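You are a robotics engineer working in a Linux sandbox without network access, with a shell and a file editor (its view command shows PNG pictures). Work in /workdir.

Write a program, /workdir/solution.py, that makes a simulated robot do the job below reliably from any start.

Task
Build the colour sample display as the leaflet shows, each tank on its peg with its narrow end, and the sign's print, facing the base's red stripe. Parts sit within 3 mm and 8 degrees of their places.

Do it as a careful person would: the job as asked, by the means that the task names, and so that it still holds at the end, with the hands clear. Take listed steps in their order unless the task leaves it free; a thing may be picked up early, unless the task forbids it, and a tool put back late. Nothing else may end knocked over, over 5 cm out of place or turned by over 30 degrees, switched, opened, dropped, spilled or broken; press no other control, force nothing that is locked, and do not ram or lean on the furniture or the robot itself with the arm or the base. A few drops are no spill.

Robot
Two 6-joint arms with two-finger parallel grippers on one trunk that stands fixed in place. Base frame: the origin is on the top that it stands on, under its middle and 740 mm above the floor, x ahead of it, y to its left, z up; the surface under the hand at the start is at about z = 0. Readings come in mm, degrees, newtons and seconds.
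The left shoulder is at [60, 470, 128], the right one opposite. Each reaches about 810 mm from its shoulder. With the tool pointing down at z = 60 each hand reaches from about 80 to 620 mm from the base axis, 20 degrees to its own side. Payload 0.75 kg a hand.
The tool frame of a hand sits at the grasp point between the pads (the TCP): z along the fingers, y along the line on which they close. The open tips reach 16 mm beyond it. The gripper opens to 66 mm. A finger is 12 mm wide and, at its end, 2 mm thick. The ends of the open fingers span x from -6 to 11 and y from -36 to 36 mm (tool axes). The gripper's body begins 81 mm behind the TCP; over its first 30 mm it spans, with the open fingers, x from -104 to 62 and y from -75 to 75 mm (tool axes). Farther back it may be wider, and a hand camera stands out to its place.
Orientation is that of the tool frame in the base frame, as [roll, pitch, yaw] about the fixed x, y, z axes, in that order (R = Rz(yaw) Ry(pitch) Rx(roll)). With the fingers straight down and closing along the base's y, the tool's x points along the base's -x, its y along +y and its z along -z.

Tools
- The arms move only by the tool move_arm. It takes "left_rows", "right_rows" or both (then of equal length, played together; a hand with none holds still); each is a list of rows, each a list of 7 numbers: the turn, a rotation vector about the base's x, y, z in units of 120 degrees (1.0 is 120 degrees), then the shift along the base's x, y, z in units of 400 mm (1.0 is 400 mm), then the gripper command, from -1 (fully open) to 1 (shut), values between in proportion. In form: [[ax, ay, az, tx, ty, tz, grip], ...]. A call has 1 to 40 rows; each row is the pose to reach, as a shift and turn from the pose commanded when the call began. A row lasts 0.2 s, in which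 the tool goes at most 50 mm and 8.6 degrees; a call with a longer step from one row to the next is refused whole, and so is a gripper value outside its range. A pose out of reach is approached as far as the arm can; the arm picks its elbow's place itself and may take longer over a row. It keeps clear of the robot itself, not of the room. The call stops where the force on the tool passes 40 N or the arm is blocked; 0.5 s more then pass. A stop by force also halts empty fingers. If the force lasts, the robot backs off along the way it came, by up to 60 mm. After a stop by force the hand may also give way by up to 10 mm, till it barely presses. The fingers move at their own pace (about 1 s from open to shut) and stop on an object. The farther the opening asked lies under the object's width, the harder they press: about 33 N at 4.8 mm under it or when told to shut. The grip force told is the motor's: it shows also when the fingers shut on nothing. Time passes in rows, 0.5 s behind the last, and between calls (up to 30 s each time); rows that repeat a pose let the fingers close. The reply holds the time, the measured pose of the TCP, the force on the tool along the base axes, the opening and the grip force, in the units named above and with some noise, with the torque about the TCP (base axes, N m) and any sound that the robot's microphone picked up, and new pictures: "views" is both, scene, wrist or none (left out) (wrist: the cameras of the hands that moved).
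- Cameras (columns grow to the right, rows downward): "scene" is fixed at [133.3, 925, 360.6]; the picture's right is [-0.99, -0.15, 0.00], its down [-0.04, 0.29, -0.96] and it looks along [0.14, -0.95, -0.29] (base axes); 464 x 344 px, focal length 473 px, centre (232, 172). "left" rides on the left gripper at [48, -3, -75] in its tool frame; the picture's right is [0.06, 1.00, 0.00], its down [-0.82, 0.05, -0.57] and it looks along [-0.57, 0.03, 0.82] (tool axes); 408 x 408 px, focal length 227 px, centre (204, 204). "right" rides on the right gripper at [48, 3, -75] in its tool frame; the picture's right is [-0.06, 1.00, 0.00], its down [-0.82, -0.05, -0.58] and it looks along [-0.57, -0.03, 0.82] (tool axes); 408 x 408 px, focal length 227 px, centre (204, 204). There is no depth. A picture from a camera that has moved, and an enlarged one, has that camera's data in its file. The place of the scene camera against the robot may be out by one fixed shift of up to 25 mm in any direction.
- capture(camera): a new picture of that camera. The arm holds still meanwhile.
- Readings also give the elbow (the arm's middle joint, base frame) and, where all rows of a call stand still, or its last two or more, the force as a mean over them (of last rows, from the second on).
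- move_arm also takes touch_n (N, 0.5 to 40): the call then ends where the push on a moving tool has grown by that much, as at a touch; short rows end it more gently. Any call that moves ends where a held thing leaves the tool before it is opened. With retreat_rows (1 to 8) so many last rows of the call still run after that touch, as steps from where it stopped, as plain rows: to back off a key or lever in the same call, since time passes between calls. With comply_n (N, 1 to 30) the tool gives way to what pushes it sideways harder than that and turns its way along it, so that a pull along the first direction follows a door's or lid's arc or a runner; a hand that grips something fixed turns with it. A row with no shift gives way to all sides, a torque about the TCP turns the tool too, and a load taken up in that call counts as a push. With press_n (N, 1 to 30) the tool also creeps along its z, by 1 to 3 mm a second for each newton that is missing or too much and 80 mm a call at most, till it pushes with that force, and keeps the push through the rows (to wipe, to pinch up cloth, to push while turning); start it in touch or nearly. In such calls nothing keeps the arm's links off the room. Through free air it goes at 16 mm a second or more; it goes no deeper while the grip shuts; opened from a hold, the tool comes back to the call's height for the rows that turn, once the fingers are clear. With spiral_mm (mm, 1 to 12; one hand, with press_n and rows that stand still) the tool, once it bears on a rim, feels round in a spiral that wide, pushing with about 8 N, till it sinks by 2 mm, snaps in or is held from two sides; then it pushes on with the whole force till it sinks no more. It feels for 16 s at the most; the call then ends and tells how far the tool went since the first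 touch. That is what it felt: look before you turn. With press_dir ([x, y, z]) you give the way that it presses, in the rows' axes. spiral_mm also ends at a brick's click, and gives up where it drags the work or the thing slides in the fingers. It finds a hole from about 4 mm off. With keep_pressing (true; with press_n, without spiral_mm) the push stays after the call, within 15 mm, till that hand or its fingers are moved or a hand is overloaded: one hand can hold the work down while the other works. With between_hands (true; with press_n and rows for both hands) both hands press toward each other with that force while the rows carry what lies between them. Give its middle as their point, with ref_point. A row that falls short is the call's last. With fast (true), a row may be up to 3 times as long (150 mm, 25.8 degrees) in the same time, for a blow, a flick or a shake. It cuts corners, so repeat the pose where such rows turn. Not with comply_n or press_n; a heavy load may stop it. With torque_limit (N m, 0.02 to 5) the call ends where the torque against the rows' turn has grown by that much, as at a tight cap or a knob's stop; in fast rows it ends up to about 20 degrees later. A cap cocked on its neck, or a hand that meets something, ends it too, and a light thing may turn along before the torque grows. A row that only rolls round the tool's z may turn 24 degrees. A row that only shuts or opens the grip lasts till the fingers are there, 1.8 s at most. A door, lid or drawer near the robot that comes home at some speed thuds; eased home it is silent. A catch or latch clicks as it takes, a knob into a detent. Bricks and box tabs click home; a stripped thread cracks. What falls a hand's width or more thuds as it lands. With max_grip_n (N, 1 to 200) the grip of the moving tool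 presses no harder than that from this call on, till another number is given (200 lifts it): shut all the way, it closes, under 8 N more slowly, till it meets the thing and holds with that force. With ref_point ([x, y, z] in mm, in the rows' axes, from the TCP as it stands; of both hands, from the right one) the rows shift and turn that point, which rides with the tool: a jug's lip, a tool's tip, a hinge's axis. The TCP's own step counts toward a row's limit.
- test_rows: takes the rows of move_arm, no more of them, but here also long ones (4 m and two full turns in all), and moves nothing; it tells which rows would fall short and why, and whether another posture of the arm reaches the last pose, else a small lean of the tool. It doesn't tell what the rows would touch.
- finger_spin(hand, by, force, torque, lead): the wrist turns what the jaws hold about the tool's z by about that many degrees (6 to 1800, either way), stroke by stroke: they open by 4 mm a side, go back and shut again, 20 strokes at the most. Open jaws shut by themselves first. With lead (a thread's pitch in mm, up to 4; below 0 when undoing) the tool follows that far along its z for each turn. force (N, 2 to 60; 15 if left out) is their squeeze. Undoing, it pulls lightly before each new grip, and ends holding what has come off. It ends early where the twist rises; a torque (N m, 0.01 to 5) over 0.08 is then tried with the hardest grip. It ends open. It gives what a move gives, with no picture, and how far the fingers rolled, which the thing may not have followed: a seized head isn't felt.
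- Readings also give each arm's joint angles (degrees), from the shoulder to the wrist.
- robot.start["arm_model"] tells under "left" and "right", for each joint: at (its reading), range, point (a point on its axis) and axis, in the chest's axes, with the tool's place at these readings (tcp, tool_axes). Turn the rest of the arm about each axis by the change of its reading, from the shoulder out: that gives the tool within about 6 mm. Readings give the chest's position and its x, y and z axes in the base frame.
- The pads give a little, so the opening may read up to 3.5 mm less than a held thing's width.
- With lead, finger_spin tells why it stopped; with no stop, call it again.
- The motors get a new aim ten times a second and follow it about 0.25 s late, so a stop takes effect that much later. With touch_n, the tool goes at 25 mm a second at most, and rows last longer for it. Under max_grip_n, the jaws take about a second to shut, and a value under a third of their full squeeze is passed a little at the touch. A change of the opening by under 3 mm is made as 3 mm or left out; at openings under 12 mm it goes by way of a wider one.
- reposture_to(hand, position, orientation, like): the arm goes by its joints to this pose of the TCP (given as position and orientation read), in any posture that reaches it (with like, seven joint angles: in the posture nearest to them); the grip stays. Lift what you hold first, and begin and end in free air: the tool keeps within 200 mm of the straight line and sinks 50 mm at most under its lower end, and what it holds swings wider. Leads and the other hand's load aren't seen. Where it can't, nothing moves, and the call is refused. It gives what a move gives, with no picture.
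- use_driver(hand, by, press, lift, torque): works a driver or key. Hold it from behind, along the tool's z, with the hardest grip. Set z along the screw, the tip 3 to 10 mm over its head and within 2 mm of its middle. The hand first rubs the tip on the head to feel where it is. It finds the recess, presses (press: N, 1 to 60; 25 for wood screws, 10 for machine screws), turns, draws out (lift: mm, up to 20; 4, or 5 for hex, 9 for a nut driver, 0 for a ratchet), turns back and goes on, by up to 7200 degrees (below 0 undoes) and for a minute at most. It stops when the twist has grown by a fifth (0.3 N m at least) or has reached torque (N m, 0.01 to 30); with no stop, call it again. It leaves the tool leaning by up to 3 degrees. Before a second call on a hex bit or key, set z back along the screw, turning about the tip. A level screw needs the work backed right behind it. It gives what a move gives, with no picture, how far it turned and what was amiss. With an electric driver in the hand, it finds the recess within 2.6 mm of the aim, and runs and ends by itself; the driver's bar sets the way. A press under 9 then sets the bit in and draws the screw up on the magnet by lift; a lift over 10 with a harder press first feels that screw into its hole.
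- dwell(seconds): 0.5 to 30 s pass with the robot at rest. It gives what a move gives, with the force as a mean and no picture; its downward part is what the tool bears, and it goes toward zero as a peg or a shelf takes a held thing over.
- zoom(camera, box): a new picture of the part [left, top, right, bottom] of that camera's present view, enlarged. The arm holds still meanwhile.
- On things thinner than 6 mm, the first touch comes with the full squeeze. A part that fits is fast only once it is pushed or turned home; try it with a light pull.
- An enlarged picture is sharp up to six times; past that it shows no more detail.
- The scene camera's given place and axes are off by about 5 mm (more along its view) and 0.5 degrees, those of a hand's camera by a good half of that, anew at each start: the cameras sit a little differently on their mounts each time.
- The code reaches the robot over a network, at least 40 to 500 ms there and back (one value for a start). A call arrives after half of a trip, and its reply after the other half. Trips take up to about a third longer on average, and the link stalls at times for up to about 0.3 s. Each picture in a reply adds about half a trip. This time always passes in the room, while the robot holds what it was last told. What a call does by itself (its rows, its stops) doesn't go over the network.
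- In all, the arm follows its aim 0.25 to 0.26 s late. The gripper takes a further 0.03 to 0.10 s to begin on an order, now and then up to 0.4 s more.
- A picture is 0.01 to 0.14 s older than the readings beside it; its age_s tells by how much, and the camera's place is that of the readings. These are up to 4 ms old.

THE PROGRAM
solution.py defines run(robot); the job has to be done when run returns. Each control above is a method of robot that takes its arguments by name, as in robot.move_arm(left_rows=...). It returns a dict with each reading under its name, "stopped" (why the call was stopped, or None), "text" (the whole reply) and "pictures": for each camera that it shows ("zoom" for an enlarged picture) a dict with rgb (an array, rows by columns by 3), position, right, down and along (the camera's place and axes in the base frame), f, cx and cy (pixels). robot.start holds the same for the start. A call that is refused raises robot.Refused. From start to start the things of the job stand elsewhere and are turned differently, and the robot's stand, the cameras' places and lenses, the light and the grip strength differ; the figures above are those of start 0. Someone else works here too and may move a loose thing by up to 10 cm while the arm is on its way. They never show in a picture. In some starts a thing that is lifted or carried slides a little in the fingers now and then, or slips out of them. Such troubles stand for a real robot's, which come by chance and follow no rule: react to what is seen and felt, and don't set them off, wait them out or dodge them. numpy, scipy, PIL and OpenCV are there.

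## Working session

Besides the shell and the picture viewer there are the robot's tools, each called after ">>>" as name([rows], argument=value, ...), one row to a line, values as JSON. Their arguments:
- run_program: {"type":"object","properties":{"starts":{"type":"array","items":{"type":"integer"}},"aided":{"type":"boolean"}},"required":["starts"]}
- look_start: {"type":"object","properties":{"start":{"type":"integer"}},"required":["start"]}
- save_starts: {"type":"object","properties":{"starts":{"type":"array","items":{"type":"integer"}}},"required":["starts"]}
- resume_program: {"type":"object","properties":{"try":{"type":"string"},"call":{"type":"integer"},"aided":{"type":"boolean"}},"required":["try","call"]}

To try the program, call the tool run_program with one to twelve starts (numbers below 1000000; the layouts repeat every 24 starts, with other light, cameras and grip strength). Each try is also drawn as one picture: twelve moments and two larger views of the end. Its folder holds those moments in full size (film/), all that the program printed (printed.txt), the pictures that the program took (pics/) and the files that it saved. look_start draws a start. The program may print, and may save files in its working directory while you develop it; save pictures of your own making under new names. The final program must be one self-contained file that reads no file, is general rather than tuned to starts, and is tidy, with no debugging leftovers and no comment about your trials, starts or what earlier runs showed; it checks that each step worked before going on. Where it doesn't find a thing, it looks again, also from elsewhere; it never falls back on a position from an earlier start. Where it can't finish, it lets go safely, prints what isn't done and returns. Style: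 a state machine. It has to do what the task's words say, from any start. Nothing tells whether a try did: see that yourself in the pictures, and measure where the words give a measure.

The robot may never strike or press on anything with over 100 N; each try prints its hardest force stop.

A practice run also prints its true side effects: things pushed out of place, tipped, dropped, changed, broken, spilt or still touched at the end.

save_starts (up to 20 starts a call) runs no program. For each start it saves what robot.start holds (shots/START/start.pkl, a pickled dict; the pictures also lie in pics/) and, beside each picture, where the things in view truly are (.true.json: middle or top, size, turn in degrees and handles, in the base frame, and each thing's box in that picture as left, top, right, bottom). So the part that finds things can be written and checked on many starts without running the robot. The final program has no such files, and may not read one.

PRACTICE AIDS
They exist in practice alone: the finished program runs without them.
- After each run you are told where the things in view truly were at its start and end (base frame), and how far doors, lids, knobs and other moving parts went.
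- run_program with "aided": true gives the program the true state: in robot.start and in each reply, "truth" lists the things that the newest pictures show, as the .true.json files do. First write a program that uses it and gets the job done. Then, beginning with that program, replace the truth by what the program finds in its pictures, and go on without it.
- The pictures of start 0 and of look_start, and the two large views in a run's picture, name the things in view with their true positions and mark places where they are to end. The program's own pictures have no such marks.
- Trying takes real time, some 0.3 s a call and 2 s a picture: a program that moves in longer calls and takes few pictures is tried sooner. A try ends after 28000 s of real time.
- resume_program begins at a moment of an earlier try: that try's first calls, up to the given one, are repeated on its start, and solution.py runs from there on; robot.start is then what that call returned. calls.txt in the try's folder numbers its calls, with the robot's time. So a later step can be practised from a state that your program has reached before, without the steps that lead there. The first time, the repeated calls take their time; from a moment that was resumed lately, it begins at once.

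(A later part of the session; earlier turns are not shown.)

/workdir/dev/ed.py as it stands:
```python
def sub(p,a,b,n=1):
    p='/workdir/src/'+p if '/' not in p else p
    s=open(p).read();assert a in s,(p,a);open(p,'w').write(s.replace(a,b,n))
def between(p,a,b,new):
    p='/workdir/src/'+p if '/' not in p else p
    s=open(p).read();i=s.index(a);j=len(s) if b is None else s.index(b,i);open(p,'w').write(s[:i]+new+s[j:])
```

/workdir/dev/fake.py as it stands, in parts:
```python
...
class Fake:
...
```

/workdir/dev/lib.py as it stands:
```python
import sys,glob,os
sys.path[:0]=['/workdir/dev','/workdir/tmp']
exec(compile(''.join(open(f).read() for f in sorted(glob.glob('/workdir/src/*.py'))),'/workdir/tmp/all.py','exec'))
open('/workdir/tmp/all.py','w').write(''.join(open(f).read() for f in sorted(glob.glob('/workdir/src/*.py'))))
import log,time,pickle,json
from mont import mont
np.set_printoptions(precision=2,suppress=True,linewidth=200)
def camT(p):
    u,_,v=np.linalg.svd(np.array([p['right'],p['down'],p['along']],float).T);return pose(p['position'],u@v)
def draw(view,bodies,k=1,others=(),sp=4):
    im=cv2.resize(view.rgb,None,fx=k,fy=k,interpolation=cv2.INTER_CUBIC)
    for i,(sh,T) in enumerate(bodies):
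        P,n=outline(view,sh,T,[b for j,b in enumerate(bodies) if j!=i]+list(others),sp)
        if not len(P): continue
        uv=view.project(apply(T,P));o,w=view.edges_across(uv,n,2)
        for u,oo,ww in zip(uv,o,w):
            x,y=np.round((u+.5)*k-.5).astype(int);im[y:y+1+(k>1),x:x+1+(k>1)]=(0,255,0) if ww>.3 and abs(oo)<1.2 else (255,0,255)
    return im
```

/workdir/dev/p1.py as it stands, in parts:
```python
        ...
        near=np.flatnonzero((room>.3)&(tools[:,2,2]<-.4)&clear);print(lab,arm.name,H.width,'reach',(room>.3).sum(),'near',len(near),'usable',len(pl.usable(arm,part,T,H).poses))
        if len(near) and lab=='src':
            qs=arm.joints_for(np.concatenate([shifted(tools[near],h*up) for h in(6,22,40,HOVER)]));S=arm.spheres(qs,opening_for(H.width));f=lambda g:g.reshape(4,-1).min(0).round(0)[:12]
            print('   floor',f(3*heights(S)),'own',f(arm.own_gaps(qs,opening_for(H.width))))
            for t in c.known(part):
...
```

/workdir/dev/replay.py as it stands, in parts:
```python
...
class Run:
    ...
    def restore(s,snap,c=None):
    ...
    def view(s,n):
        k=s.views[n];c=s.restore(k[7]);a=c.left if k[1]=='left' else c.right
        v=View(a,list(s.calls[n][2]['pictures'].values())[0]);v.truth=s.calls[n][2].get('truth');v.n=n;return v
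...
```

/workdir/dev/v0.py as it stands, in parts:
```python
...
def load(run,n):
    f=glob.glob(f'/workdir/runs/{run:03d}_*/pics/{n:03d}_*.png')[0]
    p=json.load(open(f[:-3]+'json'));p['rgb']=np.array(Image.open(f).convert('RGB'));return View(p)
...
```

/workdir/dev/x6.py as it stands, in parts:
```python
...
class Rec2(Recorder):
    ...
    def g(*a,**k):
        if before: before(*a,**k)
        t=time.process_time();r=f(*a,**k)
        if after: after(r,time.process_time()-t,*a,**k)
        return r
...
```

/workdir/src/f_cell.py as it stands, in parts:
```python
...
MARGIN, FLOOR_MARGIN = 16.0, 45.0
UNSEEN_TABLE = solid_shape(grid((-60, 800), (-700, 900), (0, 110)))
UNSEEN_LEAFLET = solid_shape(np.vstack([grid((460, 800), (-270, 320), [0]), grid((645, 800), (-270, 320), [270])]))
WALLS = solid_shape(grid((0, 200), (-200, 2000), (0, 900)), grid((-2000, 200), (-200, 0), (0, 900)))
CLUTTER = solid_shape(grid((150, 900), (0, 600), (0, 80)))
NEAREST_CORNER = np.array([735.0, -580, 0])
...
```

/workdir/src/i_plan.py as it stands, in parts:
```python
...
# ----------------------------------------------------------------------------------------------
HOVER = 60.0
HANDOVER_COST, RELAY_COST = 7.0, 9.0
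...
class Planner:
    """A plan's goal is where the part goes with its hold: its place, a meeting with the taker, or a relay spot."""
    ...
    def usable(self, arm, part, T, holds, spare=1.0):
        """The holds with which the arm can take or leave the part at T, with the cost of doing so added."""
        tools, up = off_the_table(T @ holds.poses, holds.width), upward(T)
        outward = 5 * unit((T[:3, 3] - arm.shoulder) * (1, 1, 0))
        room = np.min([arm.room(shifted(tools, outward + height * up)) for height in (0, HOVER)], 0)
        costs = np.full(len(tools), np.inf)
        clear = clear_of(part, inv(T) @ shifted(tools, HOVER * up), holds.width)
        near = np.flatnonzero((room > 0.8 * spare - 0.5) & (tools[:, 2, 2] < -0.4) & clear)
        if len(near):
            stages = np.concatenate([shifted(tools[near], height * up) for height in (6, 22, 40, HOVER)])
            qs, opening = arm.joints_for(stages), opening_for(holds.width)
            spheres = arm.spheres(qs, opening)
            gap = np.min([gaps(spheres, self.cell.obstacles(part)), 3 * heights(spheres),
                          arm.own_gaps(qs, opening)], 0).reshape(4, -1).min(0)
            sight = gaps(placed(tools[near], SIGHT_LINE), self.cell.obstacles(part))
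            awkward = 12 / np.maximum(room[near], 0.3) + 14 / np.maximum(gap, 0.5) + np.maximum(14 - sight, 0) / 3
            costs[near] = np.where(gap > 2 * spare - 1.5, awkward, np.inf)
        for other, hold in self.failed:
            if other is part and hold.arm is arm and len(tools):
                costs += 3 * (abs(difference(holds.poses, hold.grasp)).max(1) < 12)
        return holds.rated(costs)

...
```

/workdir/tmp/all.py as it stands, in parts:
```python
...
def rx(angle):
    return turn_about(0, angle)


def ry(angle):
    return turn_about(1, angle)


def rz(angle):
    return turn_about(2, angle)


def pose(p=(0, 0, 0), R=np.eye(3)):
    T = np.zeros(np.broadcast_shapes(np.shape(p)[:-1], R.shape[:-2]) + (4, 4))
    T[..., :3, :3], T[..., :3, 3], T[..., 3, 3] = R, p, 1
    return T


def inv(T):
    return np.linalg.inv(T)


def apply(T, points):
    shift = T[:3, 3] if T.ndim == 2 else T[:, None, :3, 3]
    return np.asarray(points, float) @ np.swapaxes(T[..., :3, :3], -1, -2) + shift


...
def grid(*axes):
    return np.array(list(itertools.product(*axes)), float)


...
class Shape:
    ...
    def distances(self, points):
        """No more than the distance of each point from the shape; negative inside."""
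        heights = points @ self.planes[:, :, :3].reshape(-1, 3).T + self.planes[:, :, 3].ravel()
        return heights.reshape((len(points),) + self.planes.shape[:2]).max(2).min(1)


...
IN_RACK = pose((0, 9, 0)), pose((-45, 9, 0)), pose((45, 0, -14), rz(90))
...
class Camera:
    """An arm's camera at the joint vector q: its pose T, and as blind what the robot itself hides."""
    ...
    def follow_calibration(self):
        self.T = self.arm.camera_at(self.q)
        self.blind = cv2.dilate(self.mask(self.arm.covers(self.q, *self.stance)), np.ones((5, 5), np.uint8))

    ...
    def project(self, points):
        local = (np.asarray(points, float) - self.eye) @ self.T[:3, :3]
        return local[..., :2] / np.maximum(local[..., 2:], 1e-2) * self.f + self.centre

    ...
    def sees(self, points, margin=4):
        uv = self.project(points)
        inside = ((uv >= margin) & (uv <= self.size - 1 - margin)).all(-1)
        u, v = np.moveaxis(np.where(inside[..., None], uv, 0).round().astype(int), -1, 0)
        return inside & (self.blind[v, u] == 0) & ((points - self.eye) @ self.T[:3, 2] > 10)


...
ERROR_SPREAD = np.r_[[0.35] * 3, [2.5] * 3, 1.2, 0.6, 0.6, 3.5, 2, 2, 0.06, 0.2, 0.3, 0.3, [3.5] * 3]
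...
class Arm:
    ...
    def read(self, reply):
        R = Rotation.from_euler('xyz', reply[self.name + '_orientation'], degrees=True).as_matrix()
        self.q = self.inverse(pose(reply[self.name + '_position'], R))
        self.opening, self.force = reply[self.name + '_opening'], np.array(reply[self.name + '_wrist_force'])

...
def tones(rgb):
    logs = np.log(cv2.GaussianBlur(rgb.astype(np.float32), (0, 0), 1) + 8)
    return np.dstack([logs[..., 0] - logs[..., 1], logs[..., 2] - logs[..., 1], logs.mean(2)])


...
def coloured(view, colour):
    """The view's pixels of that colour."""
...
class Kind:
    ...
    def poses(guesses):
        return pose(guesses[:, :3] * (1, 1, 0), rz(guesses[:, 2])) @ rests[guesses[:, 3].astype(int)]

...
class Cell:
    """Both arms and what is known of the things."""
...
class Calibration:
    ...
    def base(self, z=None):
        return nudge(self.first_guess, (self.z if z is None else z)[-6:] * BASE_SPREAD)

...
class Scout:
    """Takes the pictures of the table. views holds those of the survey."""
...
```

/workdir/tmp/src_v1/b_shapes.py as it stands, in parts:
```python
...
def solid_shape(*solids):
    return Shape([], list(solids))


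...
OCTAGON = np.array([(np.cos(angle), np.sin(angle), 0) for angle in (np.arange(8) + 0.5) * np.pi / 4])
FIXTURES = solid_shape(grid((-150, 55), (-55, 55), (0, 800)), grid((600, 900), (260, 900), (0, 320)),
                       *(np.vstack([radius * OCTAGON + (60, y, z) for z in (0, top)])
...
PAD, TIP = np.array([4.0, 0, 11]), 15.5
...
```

```bash
cd /workdir; cat > dev/t1.py <<'E'
import pickle,numpy as np
LAY=pickle.load(open('/workdir/tmp/layouts.pkl','rb'))
for s in range(24):
    T=LAY[s];g=lambda n:[t for t in T if n in t['name']]
    far=sorted([(round(np.hypot(t['centre'][0]-60,t['centre'][1]+470)),*map(int,t['centre'][:2])) for t in g('sample') if 'tank' in t['name']])[-2:]
    print(s,[(*map(int,t['centre']),t['tilt']) for t in g('pegged')],far,'leaf',[list(map(int,t['centre'][:2])) for t in g('leaflet')])
print([t for t in LAY[7] if 'orange' in t['name']])
E
python3 dev/t1.py; cat > dev/t2.py <<'E'
from replay import *
ims=[]
for s in range(8):
    R=Run(f'14_{s}');first=[x for x in R.states if x[1]=='choose_part'][0];best=None
    pts=grid((600,700),(260,400),(0,150))
    for n in sorted(R.views):
        if n>first[2]: break
        k=R.views[n];c=R.restore(k[7]);a=c.left if k[1]=='left' else c.right
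        w=Camera(a,k[2]).sees(pts).sum()
        if R.calls[n][0]=='capture' and(best is None or w>best[0]): best=(w,n)
    v=R.view(best[1]);im=v.rgb.copy();B=grid((600,900),(260,900),(0,320))
    for a in B:
        for b in B:
            if (a!=b).sum()==1:
                L=np.linspace(a,b,80);L=L[v.sees(L)]
                for u in v.project(L).astype(int): im[u[1],u[0]]=(0,255,0)
    ims.append(cv2.resize(im,(380,380)))
cv2.imwrite('/workdir/tmp/o.png',np.vstack([np.hstack(ims[:4]),np.hstack(ims[4:])])[...,::-1])
E
cd dev; python3 t2.py
```

```text
0 [(261, 238, 20, 6), (279, -164, 23, 0)] [(566, 427, -39), (568, 571, -222)] leaf []
1 [(504, 121, 15, 17), (400, -178, 23, 0)] [(376, 436, -480), (476, 492, -269)] leaf [[655, -35]]
2 [(197, 168, 23, 5), (124, -271, 16, 4)] [(529, 466, -131), (566, 614, -353)] leaf []
3 [(380, 159, 23, 0), (330, -247, 23, 0)] [(563, 597, -302), (629, 485, -6)] leaf []
4 [(413, 225, 23, 0), (391, -226, 23, 0)] [(517, 565, -361), (542, 468, -113)] leaf []
5 [(376, 170, 23, 0), (248, -176, 7, 0)] [(545, 572, -284), (548, 499, -142)] leaf [[659, 16]]
6 [(377, 225, 23, 2), (277, -129, 17, 21)] [(477, 483, -250), (636, 664, -272)] leaf []
7 [(277, 243, 23, 0), (192, -170, 23, 0)] [(583, 415, -8), (610, 610, -207)] leaf []
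8 [(310, 213, 16, 18), (407, -174, 23, 0)] [(605, 626, -257), (617, 490, -27)] leaf []
9 [(429, 187, 23, 0), (262, -172, 23, 7)] [(559, 486, -108), (596, 618, -260)] leaf [[669, 40]]
10 [(374, 206, 23, 0), (373, -235, 23, 0)] [(483, 543, -486), (537, 569, -298)] leaf [[659, 9]]
11 [(383, 233, 23, 0), (430, -51, 7, 0)] [(534, 547, -251), (549, 597, -354)] leaf [[646, 17]]
12 [(296, 240, 23, 0), (462, -237, 22, 10)] [(564, 432, -46), (635, 672, -299)] leaf [[669, -10]]
13 [(237, 245, 23, 0), (334, -204, 23, 0)] [(457, 516, -437), (522, 527, -237)] leaf [[591, 71]]
14 [(288, 211, 21, 6), (352, -224, 23, 0)] [(538, 594, -407), (623, 656, -288)] leaf [[655, 17]]
15 [(396, 195, 23, 0), (283, -234, 22, 7)] [(581, 470, -58), (621, 632, -227)] leaf []
16 [(423, 234, 17, 21), (399, -228, 23, 0)] [(480, 532, -383), (658, 696, -301)] leaf []
17 [(280, 254, 23, 5), (391, -185, 23, 0)] [(597, 464, -30), (635, 639, -210)] leaf [[641, 89]]
18 [(331, 216, 23, 0), (424, -221, 23, 0)] [(525, 558, -305), (581, 512, -105)] leaf []
19 [(462, 59, 7, 0), (303, -269, 23, 0)] [(473, 481, -255), (602, 651, -356)] leaf []
20 [(506, 100, 7, 0), (332, -217, 23, 0)] [(545, 474, -116), (596, 656, -448)] leaf []
21 [(341, 257, 23, 0), (342, -166, 23, 0)] [(426, 180, -61), (485, 530, -351)] leaf [[621, 8]]
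22 [(295, 259, 23, 0), (339, -187, 23, 0)] [(553, 550, -213), (629, 634, -213)] leaf [[581, 52]]
23 [(285, 183, 22, 5), (353, -259, 23, 0)] [(489, 549, -473), (532, 452, -111)] leaf []
[{'name': 'orange sample tank', 'centre': [610.0, -207.0, 13.0], 'size': [29.0, 52.0, 27.0], 'yaw': 12.0, 'tilt': 0, 'foot_top_z': [0.0, 27.0], 'box': [172, 239, 197, 256]}]
```

View /workdir/tmp/o.png

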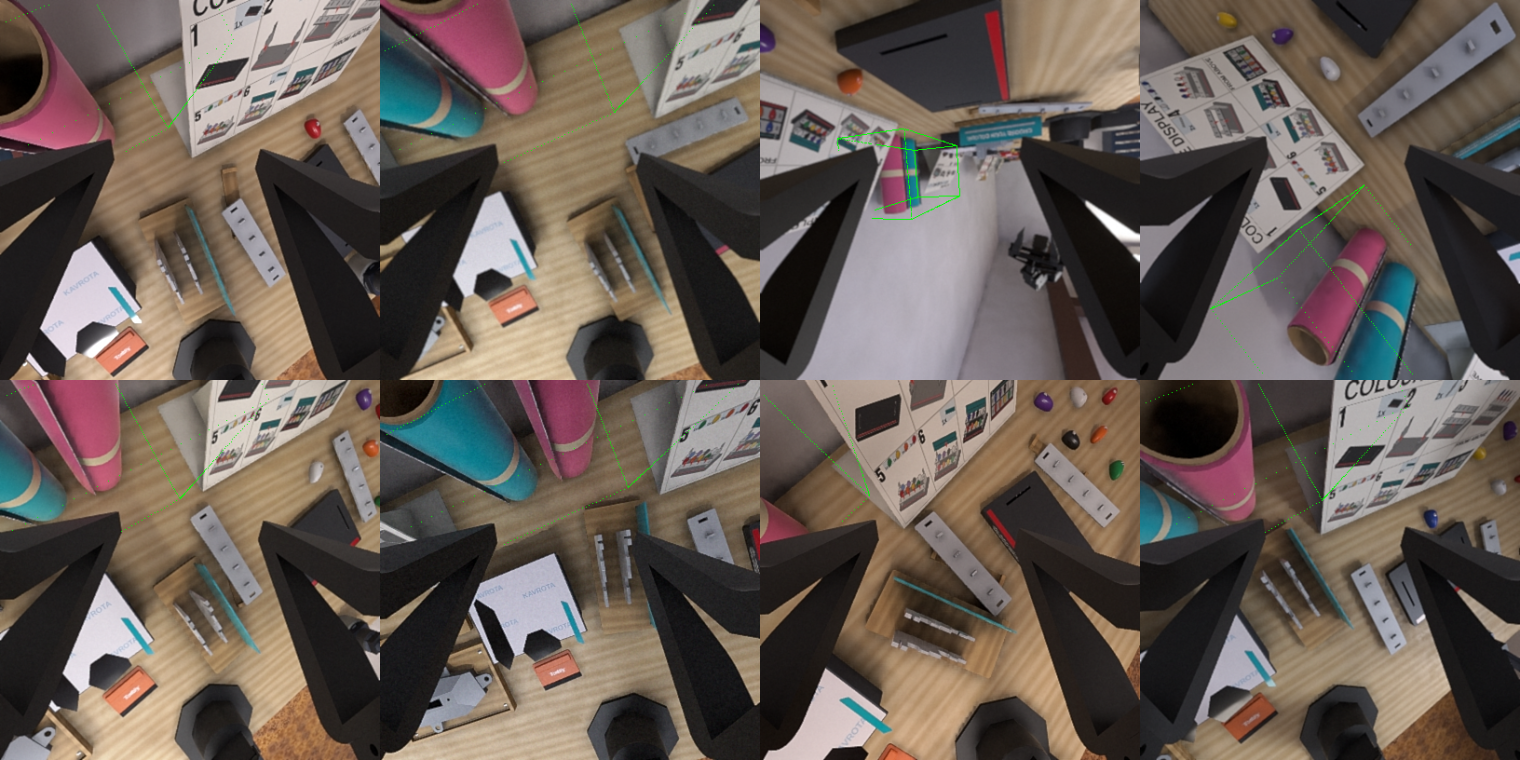

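```bash
cd /workdir; cat > dev/t2.py <<'E'
from replay import *
for s in range(8):
    R=Run(f'14_{s}');first=[x for x in R.states if x[1]=='choose_part'][0];V=[R.view(n) for n in sorted(R.views) if R.calls[n][0]=='capture' and n<=first[2]+60]
    c=R.restore(first[3]);out=[]
    for v in V: v.follow_calibration()
    G=grid(np.arange(540,860,8),np.arange(260,760,8),np.arange(10,460,15))
    for col in('pink','teal'):
        yes=np.zeros(len(G));no=np.zeros(len(G))
        for v in V:
            t=tones(v.rgb)-v.arm.wood;m=(t[...,0]>0.4)&(t[...,1]>0.45) if col=='pink' else coloured(v,'teal')
            m=cv2.morphologyEx(m.astype(np.uint8),cv2.MORPH_CLOSE,np.ones((9,9),np.uint8))
            k=np.flatnonzero(v.sees(G));u,w=v.project(G[k]).round().astype(int).T;yes[k]+=m[w,u];no[k]+=1-m[w,u]
        P=G[(yes>=2)&(no<=0.25*yes)]
        out.append((col,len(P),*(np.percentile(P,[3,50,97],axis=0).T.round().tolist() if len(P) else [])))
    print(s,c.walls.T[:2,3],'rack y %.0f'%c.rack.T[1,3],'leaf',c.leaflet.T[:2,3].round(),*out)
E
cd dev; python3 t2.py
```

```text
0 [ 735. -580.] rack y 396 leaf [507.  54.] ('pink', 644, [604.0, 668.0, 724.0], [388.0, 436.0, 530.0], [10.0, 70.0, 145.0]) ('teal', 133, [604.0, 628.0, 652.0], [484.0, 516.0, 564.0], [10.0, 25.0, 85.0])
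1 [ 785. -590.] rack y 360 leaf [557. -44.] ('pink', 1508, [668.0, 748.0, 852.0], [396.0, 436.0, 668.0], [10.0, 100.0, 265.0]) ('teal', 2012, [644.0, 708.0, 801.0], [476.0, 572.0, 748.0], [10.0, 145.0, 320.0])
2 [ 785. -680.] rack y 327 leaf [561. -39.] ('pink', 2653, [668.0, 756.0, 852.0], [284.0, 356.0, 540.0], [25.0, 220.0, 310.0]) ('teal', 5396, [644.0, 756.0, 852.0], [364.0, 548.0, 717.0], [10.0, 190.0, 295.0])
3 [ 795. -630.] rack y 350 leaf [575.  -6.] ('pink', 3249, [636.0, 732.0, 852.0], [316.0, 388.0, 508.0], [10.0, 190.0, 295.0]) ('teal', 4874, [612.0, 724.0, 844.0], [404.0, 540.0, 692.0], [25.0, 190.0, 295.0])
4 [ 795. -630.] rack y 347 leaf [573. -10.] ('pink', 581, [636.0, 692.0, 796.0], [332.0, 388.0, 412.0], [10.0, 145.0, 280.0]) ('teal', 622, [628.0, 676.0, 716.0], [468.0, 492.0, 532.0], [10.0, 115.0, 250.0])
5 [ 795. -630.] rack y 356 leaf [566.  21.] ('pink', 1571, [668.0, 732.0, 836.0], [340.0, 380.0, 483.0], [10.0, 85.0, 265.0]) ('teal', 3051, [652.0, 724.0, 844.0], [452.0, 532.0, 652.0], [10.0, 145.0, 295.0])
6 [ 735. -590.] rack y 351 leaf [525.  37.] ('pink', 1009, [588.0, 644.0, 732.0], [364.0, 420.0, 522.0], [40.0, 130.0, 220.0]) ('teal', 3885, [572.0, 676.0, 772.0], [436.0, 588.0, 748.0], [10.0, 190.0, 295.0])
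7 [ 745. -580.] rack y 400 leaf [500.  80.] ('pink', 5648, [628.0, 780.0, 852.0], [404.0, 564.0, 676.0], [25.0, 205.0, 310.0]) ('teal', 3505, [572.0, 668.0, 812.0], [436.0, 588.0, 748.0], [10.0, 175.0, 295.0])
```

```bash
cd /workdir; cat > dev/e1.py <<'E'
from ed import *
sub('b_shapes.py',"grid((-150, 55), (-55, 55), (0, 800)), grid((600, 900), (260, 900), (0, 320)),","grid((-150, 55), (-55, 55), (0, 800)),")
sub('f_cell.py',"UNSEEN_TABLE = solid_shape(grid((-60, 800), (-700, 900), (0, 110)))","UNSEEN_TABLE = solid_shape(grid((-60, 800), (-700, 900), (0, 110)), grid((580, 900), (260, 900), (0, 320)))")
sub('f_cell.py',"WALLS = solid_shape(grid((0, 200), (-200, 2000), (0, 900)), grid((-2000, 200), (-200, 0), (0, 900)))\n","POSTER_ROLLS = grid((-165, 0), (930, 1500), (0, 320))\nWALLS = solid_shape(grid((0, 200), (-200, 2000), (0, 900)), grid((-2000, 200), (-200, 0), (0, 900)), POSTER_ROLLS)\n")
sub('/workdir/dev/p1.py',"if len(near) and lab=='src':","if len(near) and lab in sys.argv[3:]:")
sub('/workdir/dev/p1.py',"            print('   floor'","            print('   holds',[(*apply(H.poses[i],PAD).round().astype(int)[1:].tolist(),round(np.degrees(np.arcsin(-H.poses[i][2,0]))),int(np.sign(H.poses[i][1,0]))) for i in near[:12]]);print('   floor'")
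E
python3 -c "
import sys;sys.path.insert(0,'dev');exec(open('dev/e1.py').read())"; cd dev;  python3 p1.py 14_0 206 src dst; python3 p1.py 14_1 198 | tail -1 | cut -c1-60
```

```text
side panel [337.4  440.29  16.12] -98.52370416753163 0.48969197077619536 [([341.0, 23.0, 66.0], -170.0, 0), ([339.0, 440.0, 64.0], -98.0, 0)] rack [321.75 396.3   16.89] -98.53182770963178
src left 6 reach 23 near 8 usable 6
   holds [(2, 52, -15, -1), (2, 51, 0, -1), (2, 53, -30, -1), (2, 52, 15, -1), (2, 53, 30, -1), (-58, 15, 0, -1), (-58, 16, 15, -1), (-58, 17, 30, -1)]
   floor [206. 206. 206. 206. 206.  97.  97.  97.] own [30. 30. 30. 30. 30. 30. 30. -1.]
    clutter [22. 20. 22. 19. 15.  3.  0. -5.]
src left 30 reach 12 near 0 usable 0
src right 6 reach 0 near 0 usable 0
src right 30 reach 0 near 0 usable 0
dst left 6 reach 18 near 8 usable 1
   holds [(2, 52, -15, -1), (2, 51, 0, -1), (2, 52, 15, -1), (2, 53, 30, -1), (-58, 15, 0, -1), (-58, 17, -30, 1), (-58, 16, 15, -1), (-58, 17, 30, -1)]
   floor [219. 218. 218. 218. 110. 110. 110. 110.] own [30. 30. 30. 30. 30. 30. 30. 30.]
    fixtures [-19. -24. -29. -33. -35.   3. -29.  -4.]
dst left 30 reach 10 near 0 usable 0
dst right 6 reach 39 near 11 usable 1
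   holds [(2, 52, -15, -1), (2, 52, -15, 1), (2, 51, 0, -1), (2, 51, 0, 1), (2, 53, -30, -1), (2, 52, 15, 1), (2, 52, 15, -1), (-58, 16, -15, 1), (-58, 15, 0, -1), (-58, 15, 0, 1), (-58, 16, 15, -1)]
   floor [219. 218. 218. 218. 219. 219. 218. 110. 110. 110. 110.] own [30. 30. 30. 30. 30. 30. 30. 30. 30. 30. 30.]
    fixtures [-19. -30. -24. -25.   3. -21. -29. -21. -35. -34. -29.]
dst right 30 reach 4 near 0 usable 0
None
       [  0.  ,   0.  ,   0.  ,   1.  ]]), taker=None, relay
```

```bash
cd /workdir; cat > dev/e1.py <<'E'
from ed import *
sub('i_plan.py',"HOVER = 60.0","HOVER = 76.0")
sub('i_plan.py',"for height in (6, 22, 40, HOVER)])","for height in (5, 22, 46, HOVER)])")
E
python3 -c "
import sys;sys.path.insert(0,'dev');exec(open('dev/e1.py').read())"
cat > dev/q1.py <<'E'
"""plans every part of every layout from the true places, with noise"""
from fake import *
LAY=pickle.load(open('/workdir/tmp/layouts.pkl','rb'))
def setup(s,seed=0):
    f=Fake(s);c=Cell(f);sc=Scout(c);T=LAY[s];g=lambda n:[t for t in T if n in t['name']];rng=np.random.default_rng(seed);c.rng=rng
    P=lambda t,z:pose((*(t['centre'][:2]+rng.normal(0,1.5,2)),z),rz(t['yaw']+rng.normal(0,.5)))
    for a in c.arms: a.slop=0;a.errors=rng.normal(size=len(ERROR_SPREAD))*ERROR_SPREAD*0.7
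    c.base.T=P(g('base')[0],20);c.sign.T=P(g('sign')[0],4);c.rack.T=c.sign.T@inv(IN_RACK[2])
    for p,R in zip(c.panels,IN_RACK): p.T=c.rack.T@R
    for p,t in zip(c.shelves,g('pegged')):
        p.T=P(t,max(6,t['centre'][2]-1.2))
        if t['tilt']>2:
            r=min((apply(inv(p.T),np.array(x['centre'])) for x in g('rest')),key=norm);a=t['tilt']+rng.normal(0,1)
            p.T=p.T@pose(R=rx(a*np.sign(r[1])) if a>13 else ry(-a*np.sign(r[0])) if abs(r[0])>50 else rx(a*np.sign(r[1])))
    for p in c.tanks: t=g(p.colour+' sample')[0];p.T=P(t,0)
    c.leaflet.T=P(g('leaflet')[0],0)@pose((0,-95,0)) if g('leaflet') else pose((LEAF.get(s,(570,0))+(0,)),rz(-90))
    c.walls.T=pose((785,min(-585,min(p.T[1,3] for p in c.tanks)-85),0))
    rests=[(solid_shape(grid((-85,85),(-18,18),(0,16))),P(t,0)) for t in g('rest')]
    sc.bare=lambda pts:np.all([sh.distances(apply(inv(T),pts.reshape(-1,3)))>8 for sh,T in rests],0).reshape(pts.shape[:-1])
    if s in TRUE: c.leaflet.T,c.walls.T=TRUE[s]
    return c,sc,Planner(c,sc)
LEAF={};TRUE=pickle.load(open('/workdir/tmp/true_room.pkl','rb')) if os.path.exists('/workdir/tmp/true_room.pkl') else {}
if __name__=='__main__':
  for s in map(int,sys.argv[1:]):
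   for seed in range(int(os.environ.get('N',2))):
    c,sc,pl=setup(s,seed);out=[];t=time.time()
    for p in c.parts:
        plan=pl.plan(p)
        out.append('NONE' if plan is None else f"{plan.hold.arm.name[0]}{'H' if plan.taker else 'R' if plan.relay else ''}{plan.cost:.0f}")
        p.T=c.base.T@p.place
    print(s,' '.join(out),f'{time.time()-t:.0f}s',flush=True)
E
cat > dev/t1.py <<'E'
from replay import *
out={}
for s in range(8):
    R=Run(f'14_{s}');c=R.restore([x for x in R.states if x[1]=='choose_part'][0][3]);out[s]=(c.leaflet.T,c.walls.T)
pickle.dump(out,open('/workdir/tmp/true_room.pkl','wb'))
E
cd dev; python3 t1.py; (python3 q1.py $(seq 0 11) > ../tmp/qa.txt & python3 q1.py $(seq 12 23) > ../tmp/qb.txt; wait); cat ../tmp/qa.txt ../tmp/qb.txt
```

```text
0 l2 l8 l2 r2 r11 r3 r3 r3 rR17 r9 r9 r6 lH13 8s
0 l2 lH15 l2 r2 r11 r3 r3 r3 rR17 r8 r12 r6 lH13 9s
1 l2 l7 l9 r3 rR10 rR11 r4 r3 l11 rR10 r4 r3 l2 7s
1 l2 l7 l7 r2 rR10 rR11 r4 r3 l11 rR10 r4 r3 l2 8s
2 l2 lH11 l2 r2 r4 r3 r3 r3 r3 r3 r3 r3 l4 7s
2 l2 lH11 l2 r2 r4 r3 r3 r3 r3 r3 r3 r3 l4 6s
3 l3 l2 l4 r2 r3 r4 r5 r7 r3 r3 r4 r3 l2 5s
3 l3 l2 l4 r2 r3 r4 r5 r9 r3 r3 r4 r3 l2 5s
4 l2 lH11 l2 r2 r5 r4 r6 r4 r4 r3 r3 r4 l2 5s
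4 l2 lH11 l2 r2 r5 r4 r6 r4 r4 r3 r4 r4 l2 7s
5 l4 l2 l2 r2 r4 r4 rR13 r4 rR13 r7 r7 r6 lH12 11s
5 l4 l2 l2 r2 r4 r4 rR14 r4 rR15 r6 r7 r5 lH12 13s
6 l2 l2 l2 l3 rR13 r6 r4 r3 rR11 r12 rR17 r9 l2 12s
6 l2 l2 l2 l3 rR13 r5 r4 r3 rR11 r8 rR19 r9 l2 10s
7 l2 l6 l2 r2 rR13 rR11 r4 r4 rR11 rR22 r3 rR11 l2 12s
7 l2 l6 l2 r2 l10 r11 r4 r4 rR12 rR20 r3 rR12 l2 7s
8 l2 l2 l4 r2 rR20 r3 rR15 r4 rR19 rR30 rR11 r4 lH10 15s
8 l2 l2 l3 r2 rR19 r3 rR17 r4 rR21 rR30 rR14 r4 lH10 16s
9 l4 l2 l2 r2 r3 rR17 rR12 r4 r8 r9 r8 r9 l3 9s
9 l4 l2 l2 r2 r3 rR15 rR12 r4 r7 r8 r8 r9 l4 8s
10 l2 lH12 l2 r3 rR10 rR11 r5 r4 r4 r3 r3 r3 l3 9s
10 l2 lH12 l2 r3 rR10 rR12 r5 r4 r4 r3 r3 r3 l3 9s
11 lH13 l2 l2 r2 r3 r4 r3 r6 rR11 r4 r3 rR11 l5 8s
11 lH14 l2 l2 r2 r3 r4 r3 r6 rR11 r4 r3 rR11 l6 8s
12 lH12 l2 l2 r2 r4 r4 r4 rR13 r4 r4 rR17 rR13 l2 11s
12 lH12 l2 l2 r2 r4 r4 r4 rR16 r4 r4 rR18 rR11 l2 12s
13 l2 l3 l2 rH11 r5 r5 rR11 r4 r4 r3 rR11 r8 l2 10s
13 l2 l3 l2 rH11 r5 r5 rR11 r4 r4 r3 rR12 r9 l2 12s
14 l3 lH15 l2 rH11 rR12 r4 r4 rR11 rR16 r3 r7 rR10 l2 11s
14 l3 lH16 l2 rH11 rR15 r4 r4 rR11 rR16 r3 r6 rR11 l2 12s
15 lH13 l2 l2 r3 r3 r3 r4 lR13 r3 NONE r10 rR12 l2 8s
15 lH13 l2 l2 r3 r3 r3 r4 lR13 r3 NONE r9 rR12 l2 11s
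16 l4 l3 l5 r2 r3 NONE r4 rR11 r3 r4 r3 r9 l2 10s
16 l4 l3 l4 r2 r3 NONE r4 rR11 r3 r4 r3 r8 l2 8s
17 l2 lH11 l2 r2 rR11 lR17 r3 r3 rR12 r4 r3 r3 l2 8s
17 l2 lH11 l2 r2 rR10 lR16 r3 r3 rR12 r4 r3 r4 l2 8s
18 l2 lH11 l2 r3 rR10 rR16 r4 rR14 r4 r4 r14 r3 l3 8s
18 l2 lH11 l2 r3 rR10 rR17 r3 rR13 r4 r4 r11 r3 l3 7s
19 l2 lH11 l3 r2 r4 r3 r4 r3 rR11 r5 r3 rR11 l2 7s
19 l2 lH11 l3 r2 r4 r3 r4 r3 r11 r5 r3 rR11 l2 7s
20 l3 l3 l3 r2 r4 r3 rR16 r4 r9 rR13 r9 rR12 l3 9s
20 l3 l3 l3 r2 r4 r3 rR14 r4 r6 rR12 r9 rR13 l3 9s
21 l4 l2 l3 r3 r5 r4 l6 l4 r8 rR13 rR11 rR12 l2 7s
21 l4 l2 l3 r2 r5 r4 l7 l4 r12 rR13 rR10 rR12 l2 6s
22 l4 l2 l2 rH11 r5 r5 l5 rR16 r4 rR13 r4 lR12 l2 13s
22 l3 l2 l2 rH11 r5 r4 l5 rR15 r4 rR12 r3 lR13 l2 13s
23 l2 lH11 l2 r2 r4 r3 r3 r3 r4 r3 rR18 r4 l3 7s
23 l2 lH11 l2 r2 r4 r3 r3 r3 r4 r3 rR16 r4 l3 4s
```

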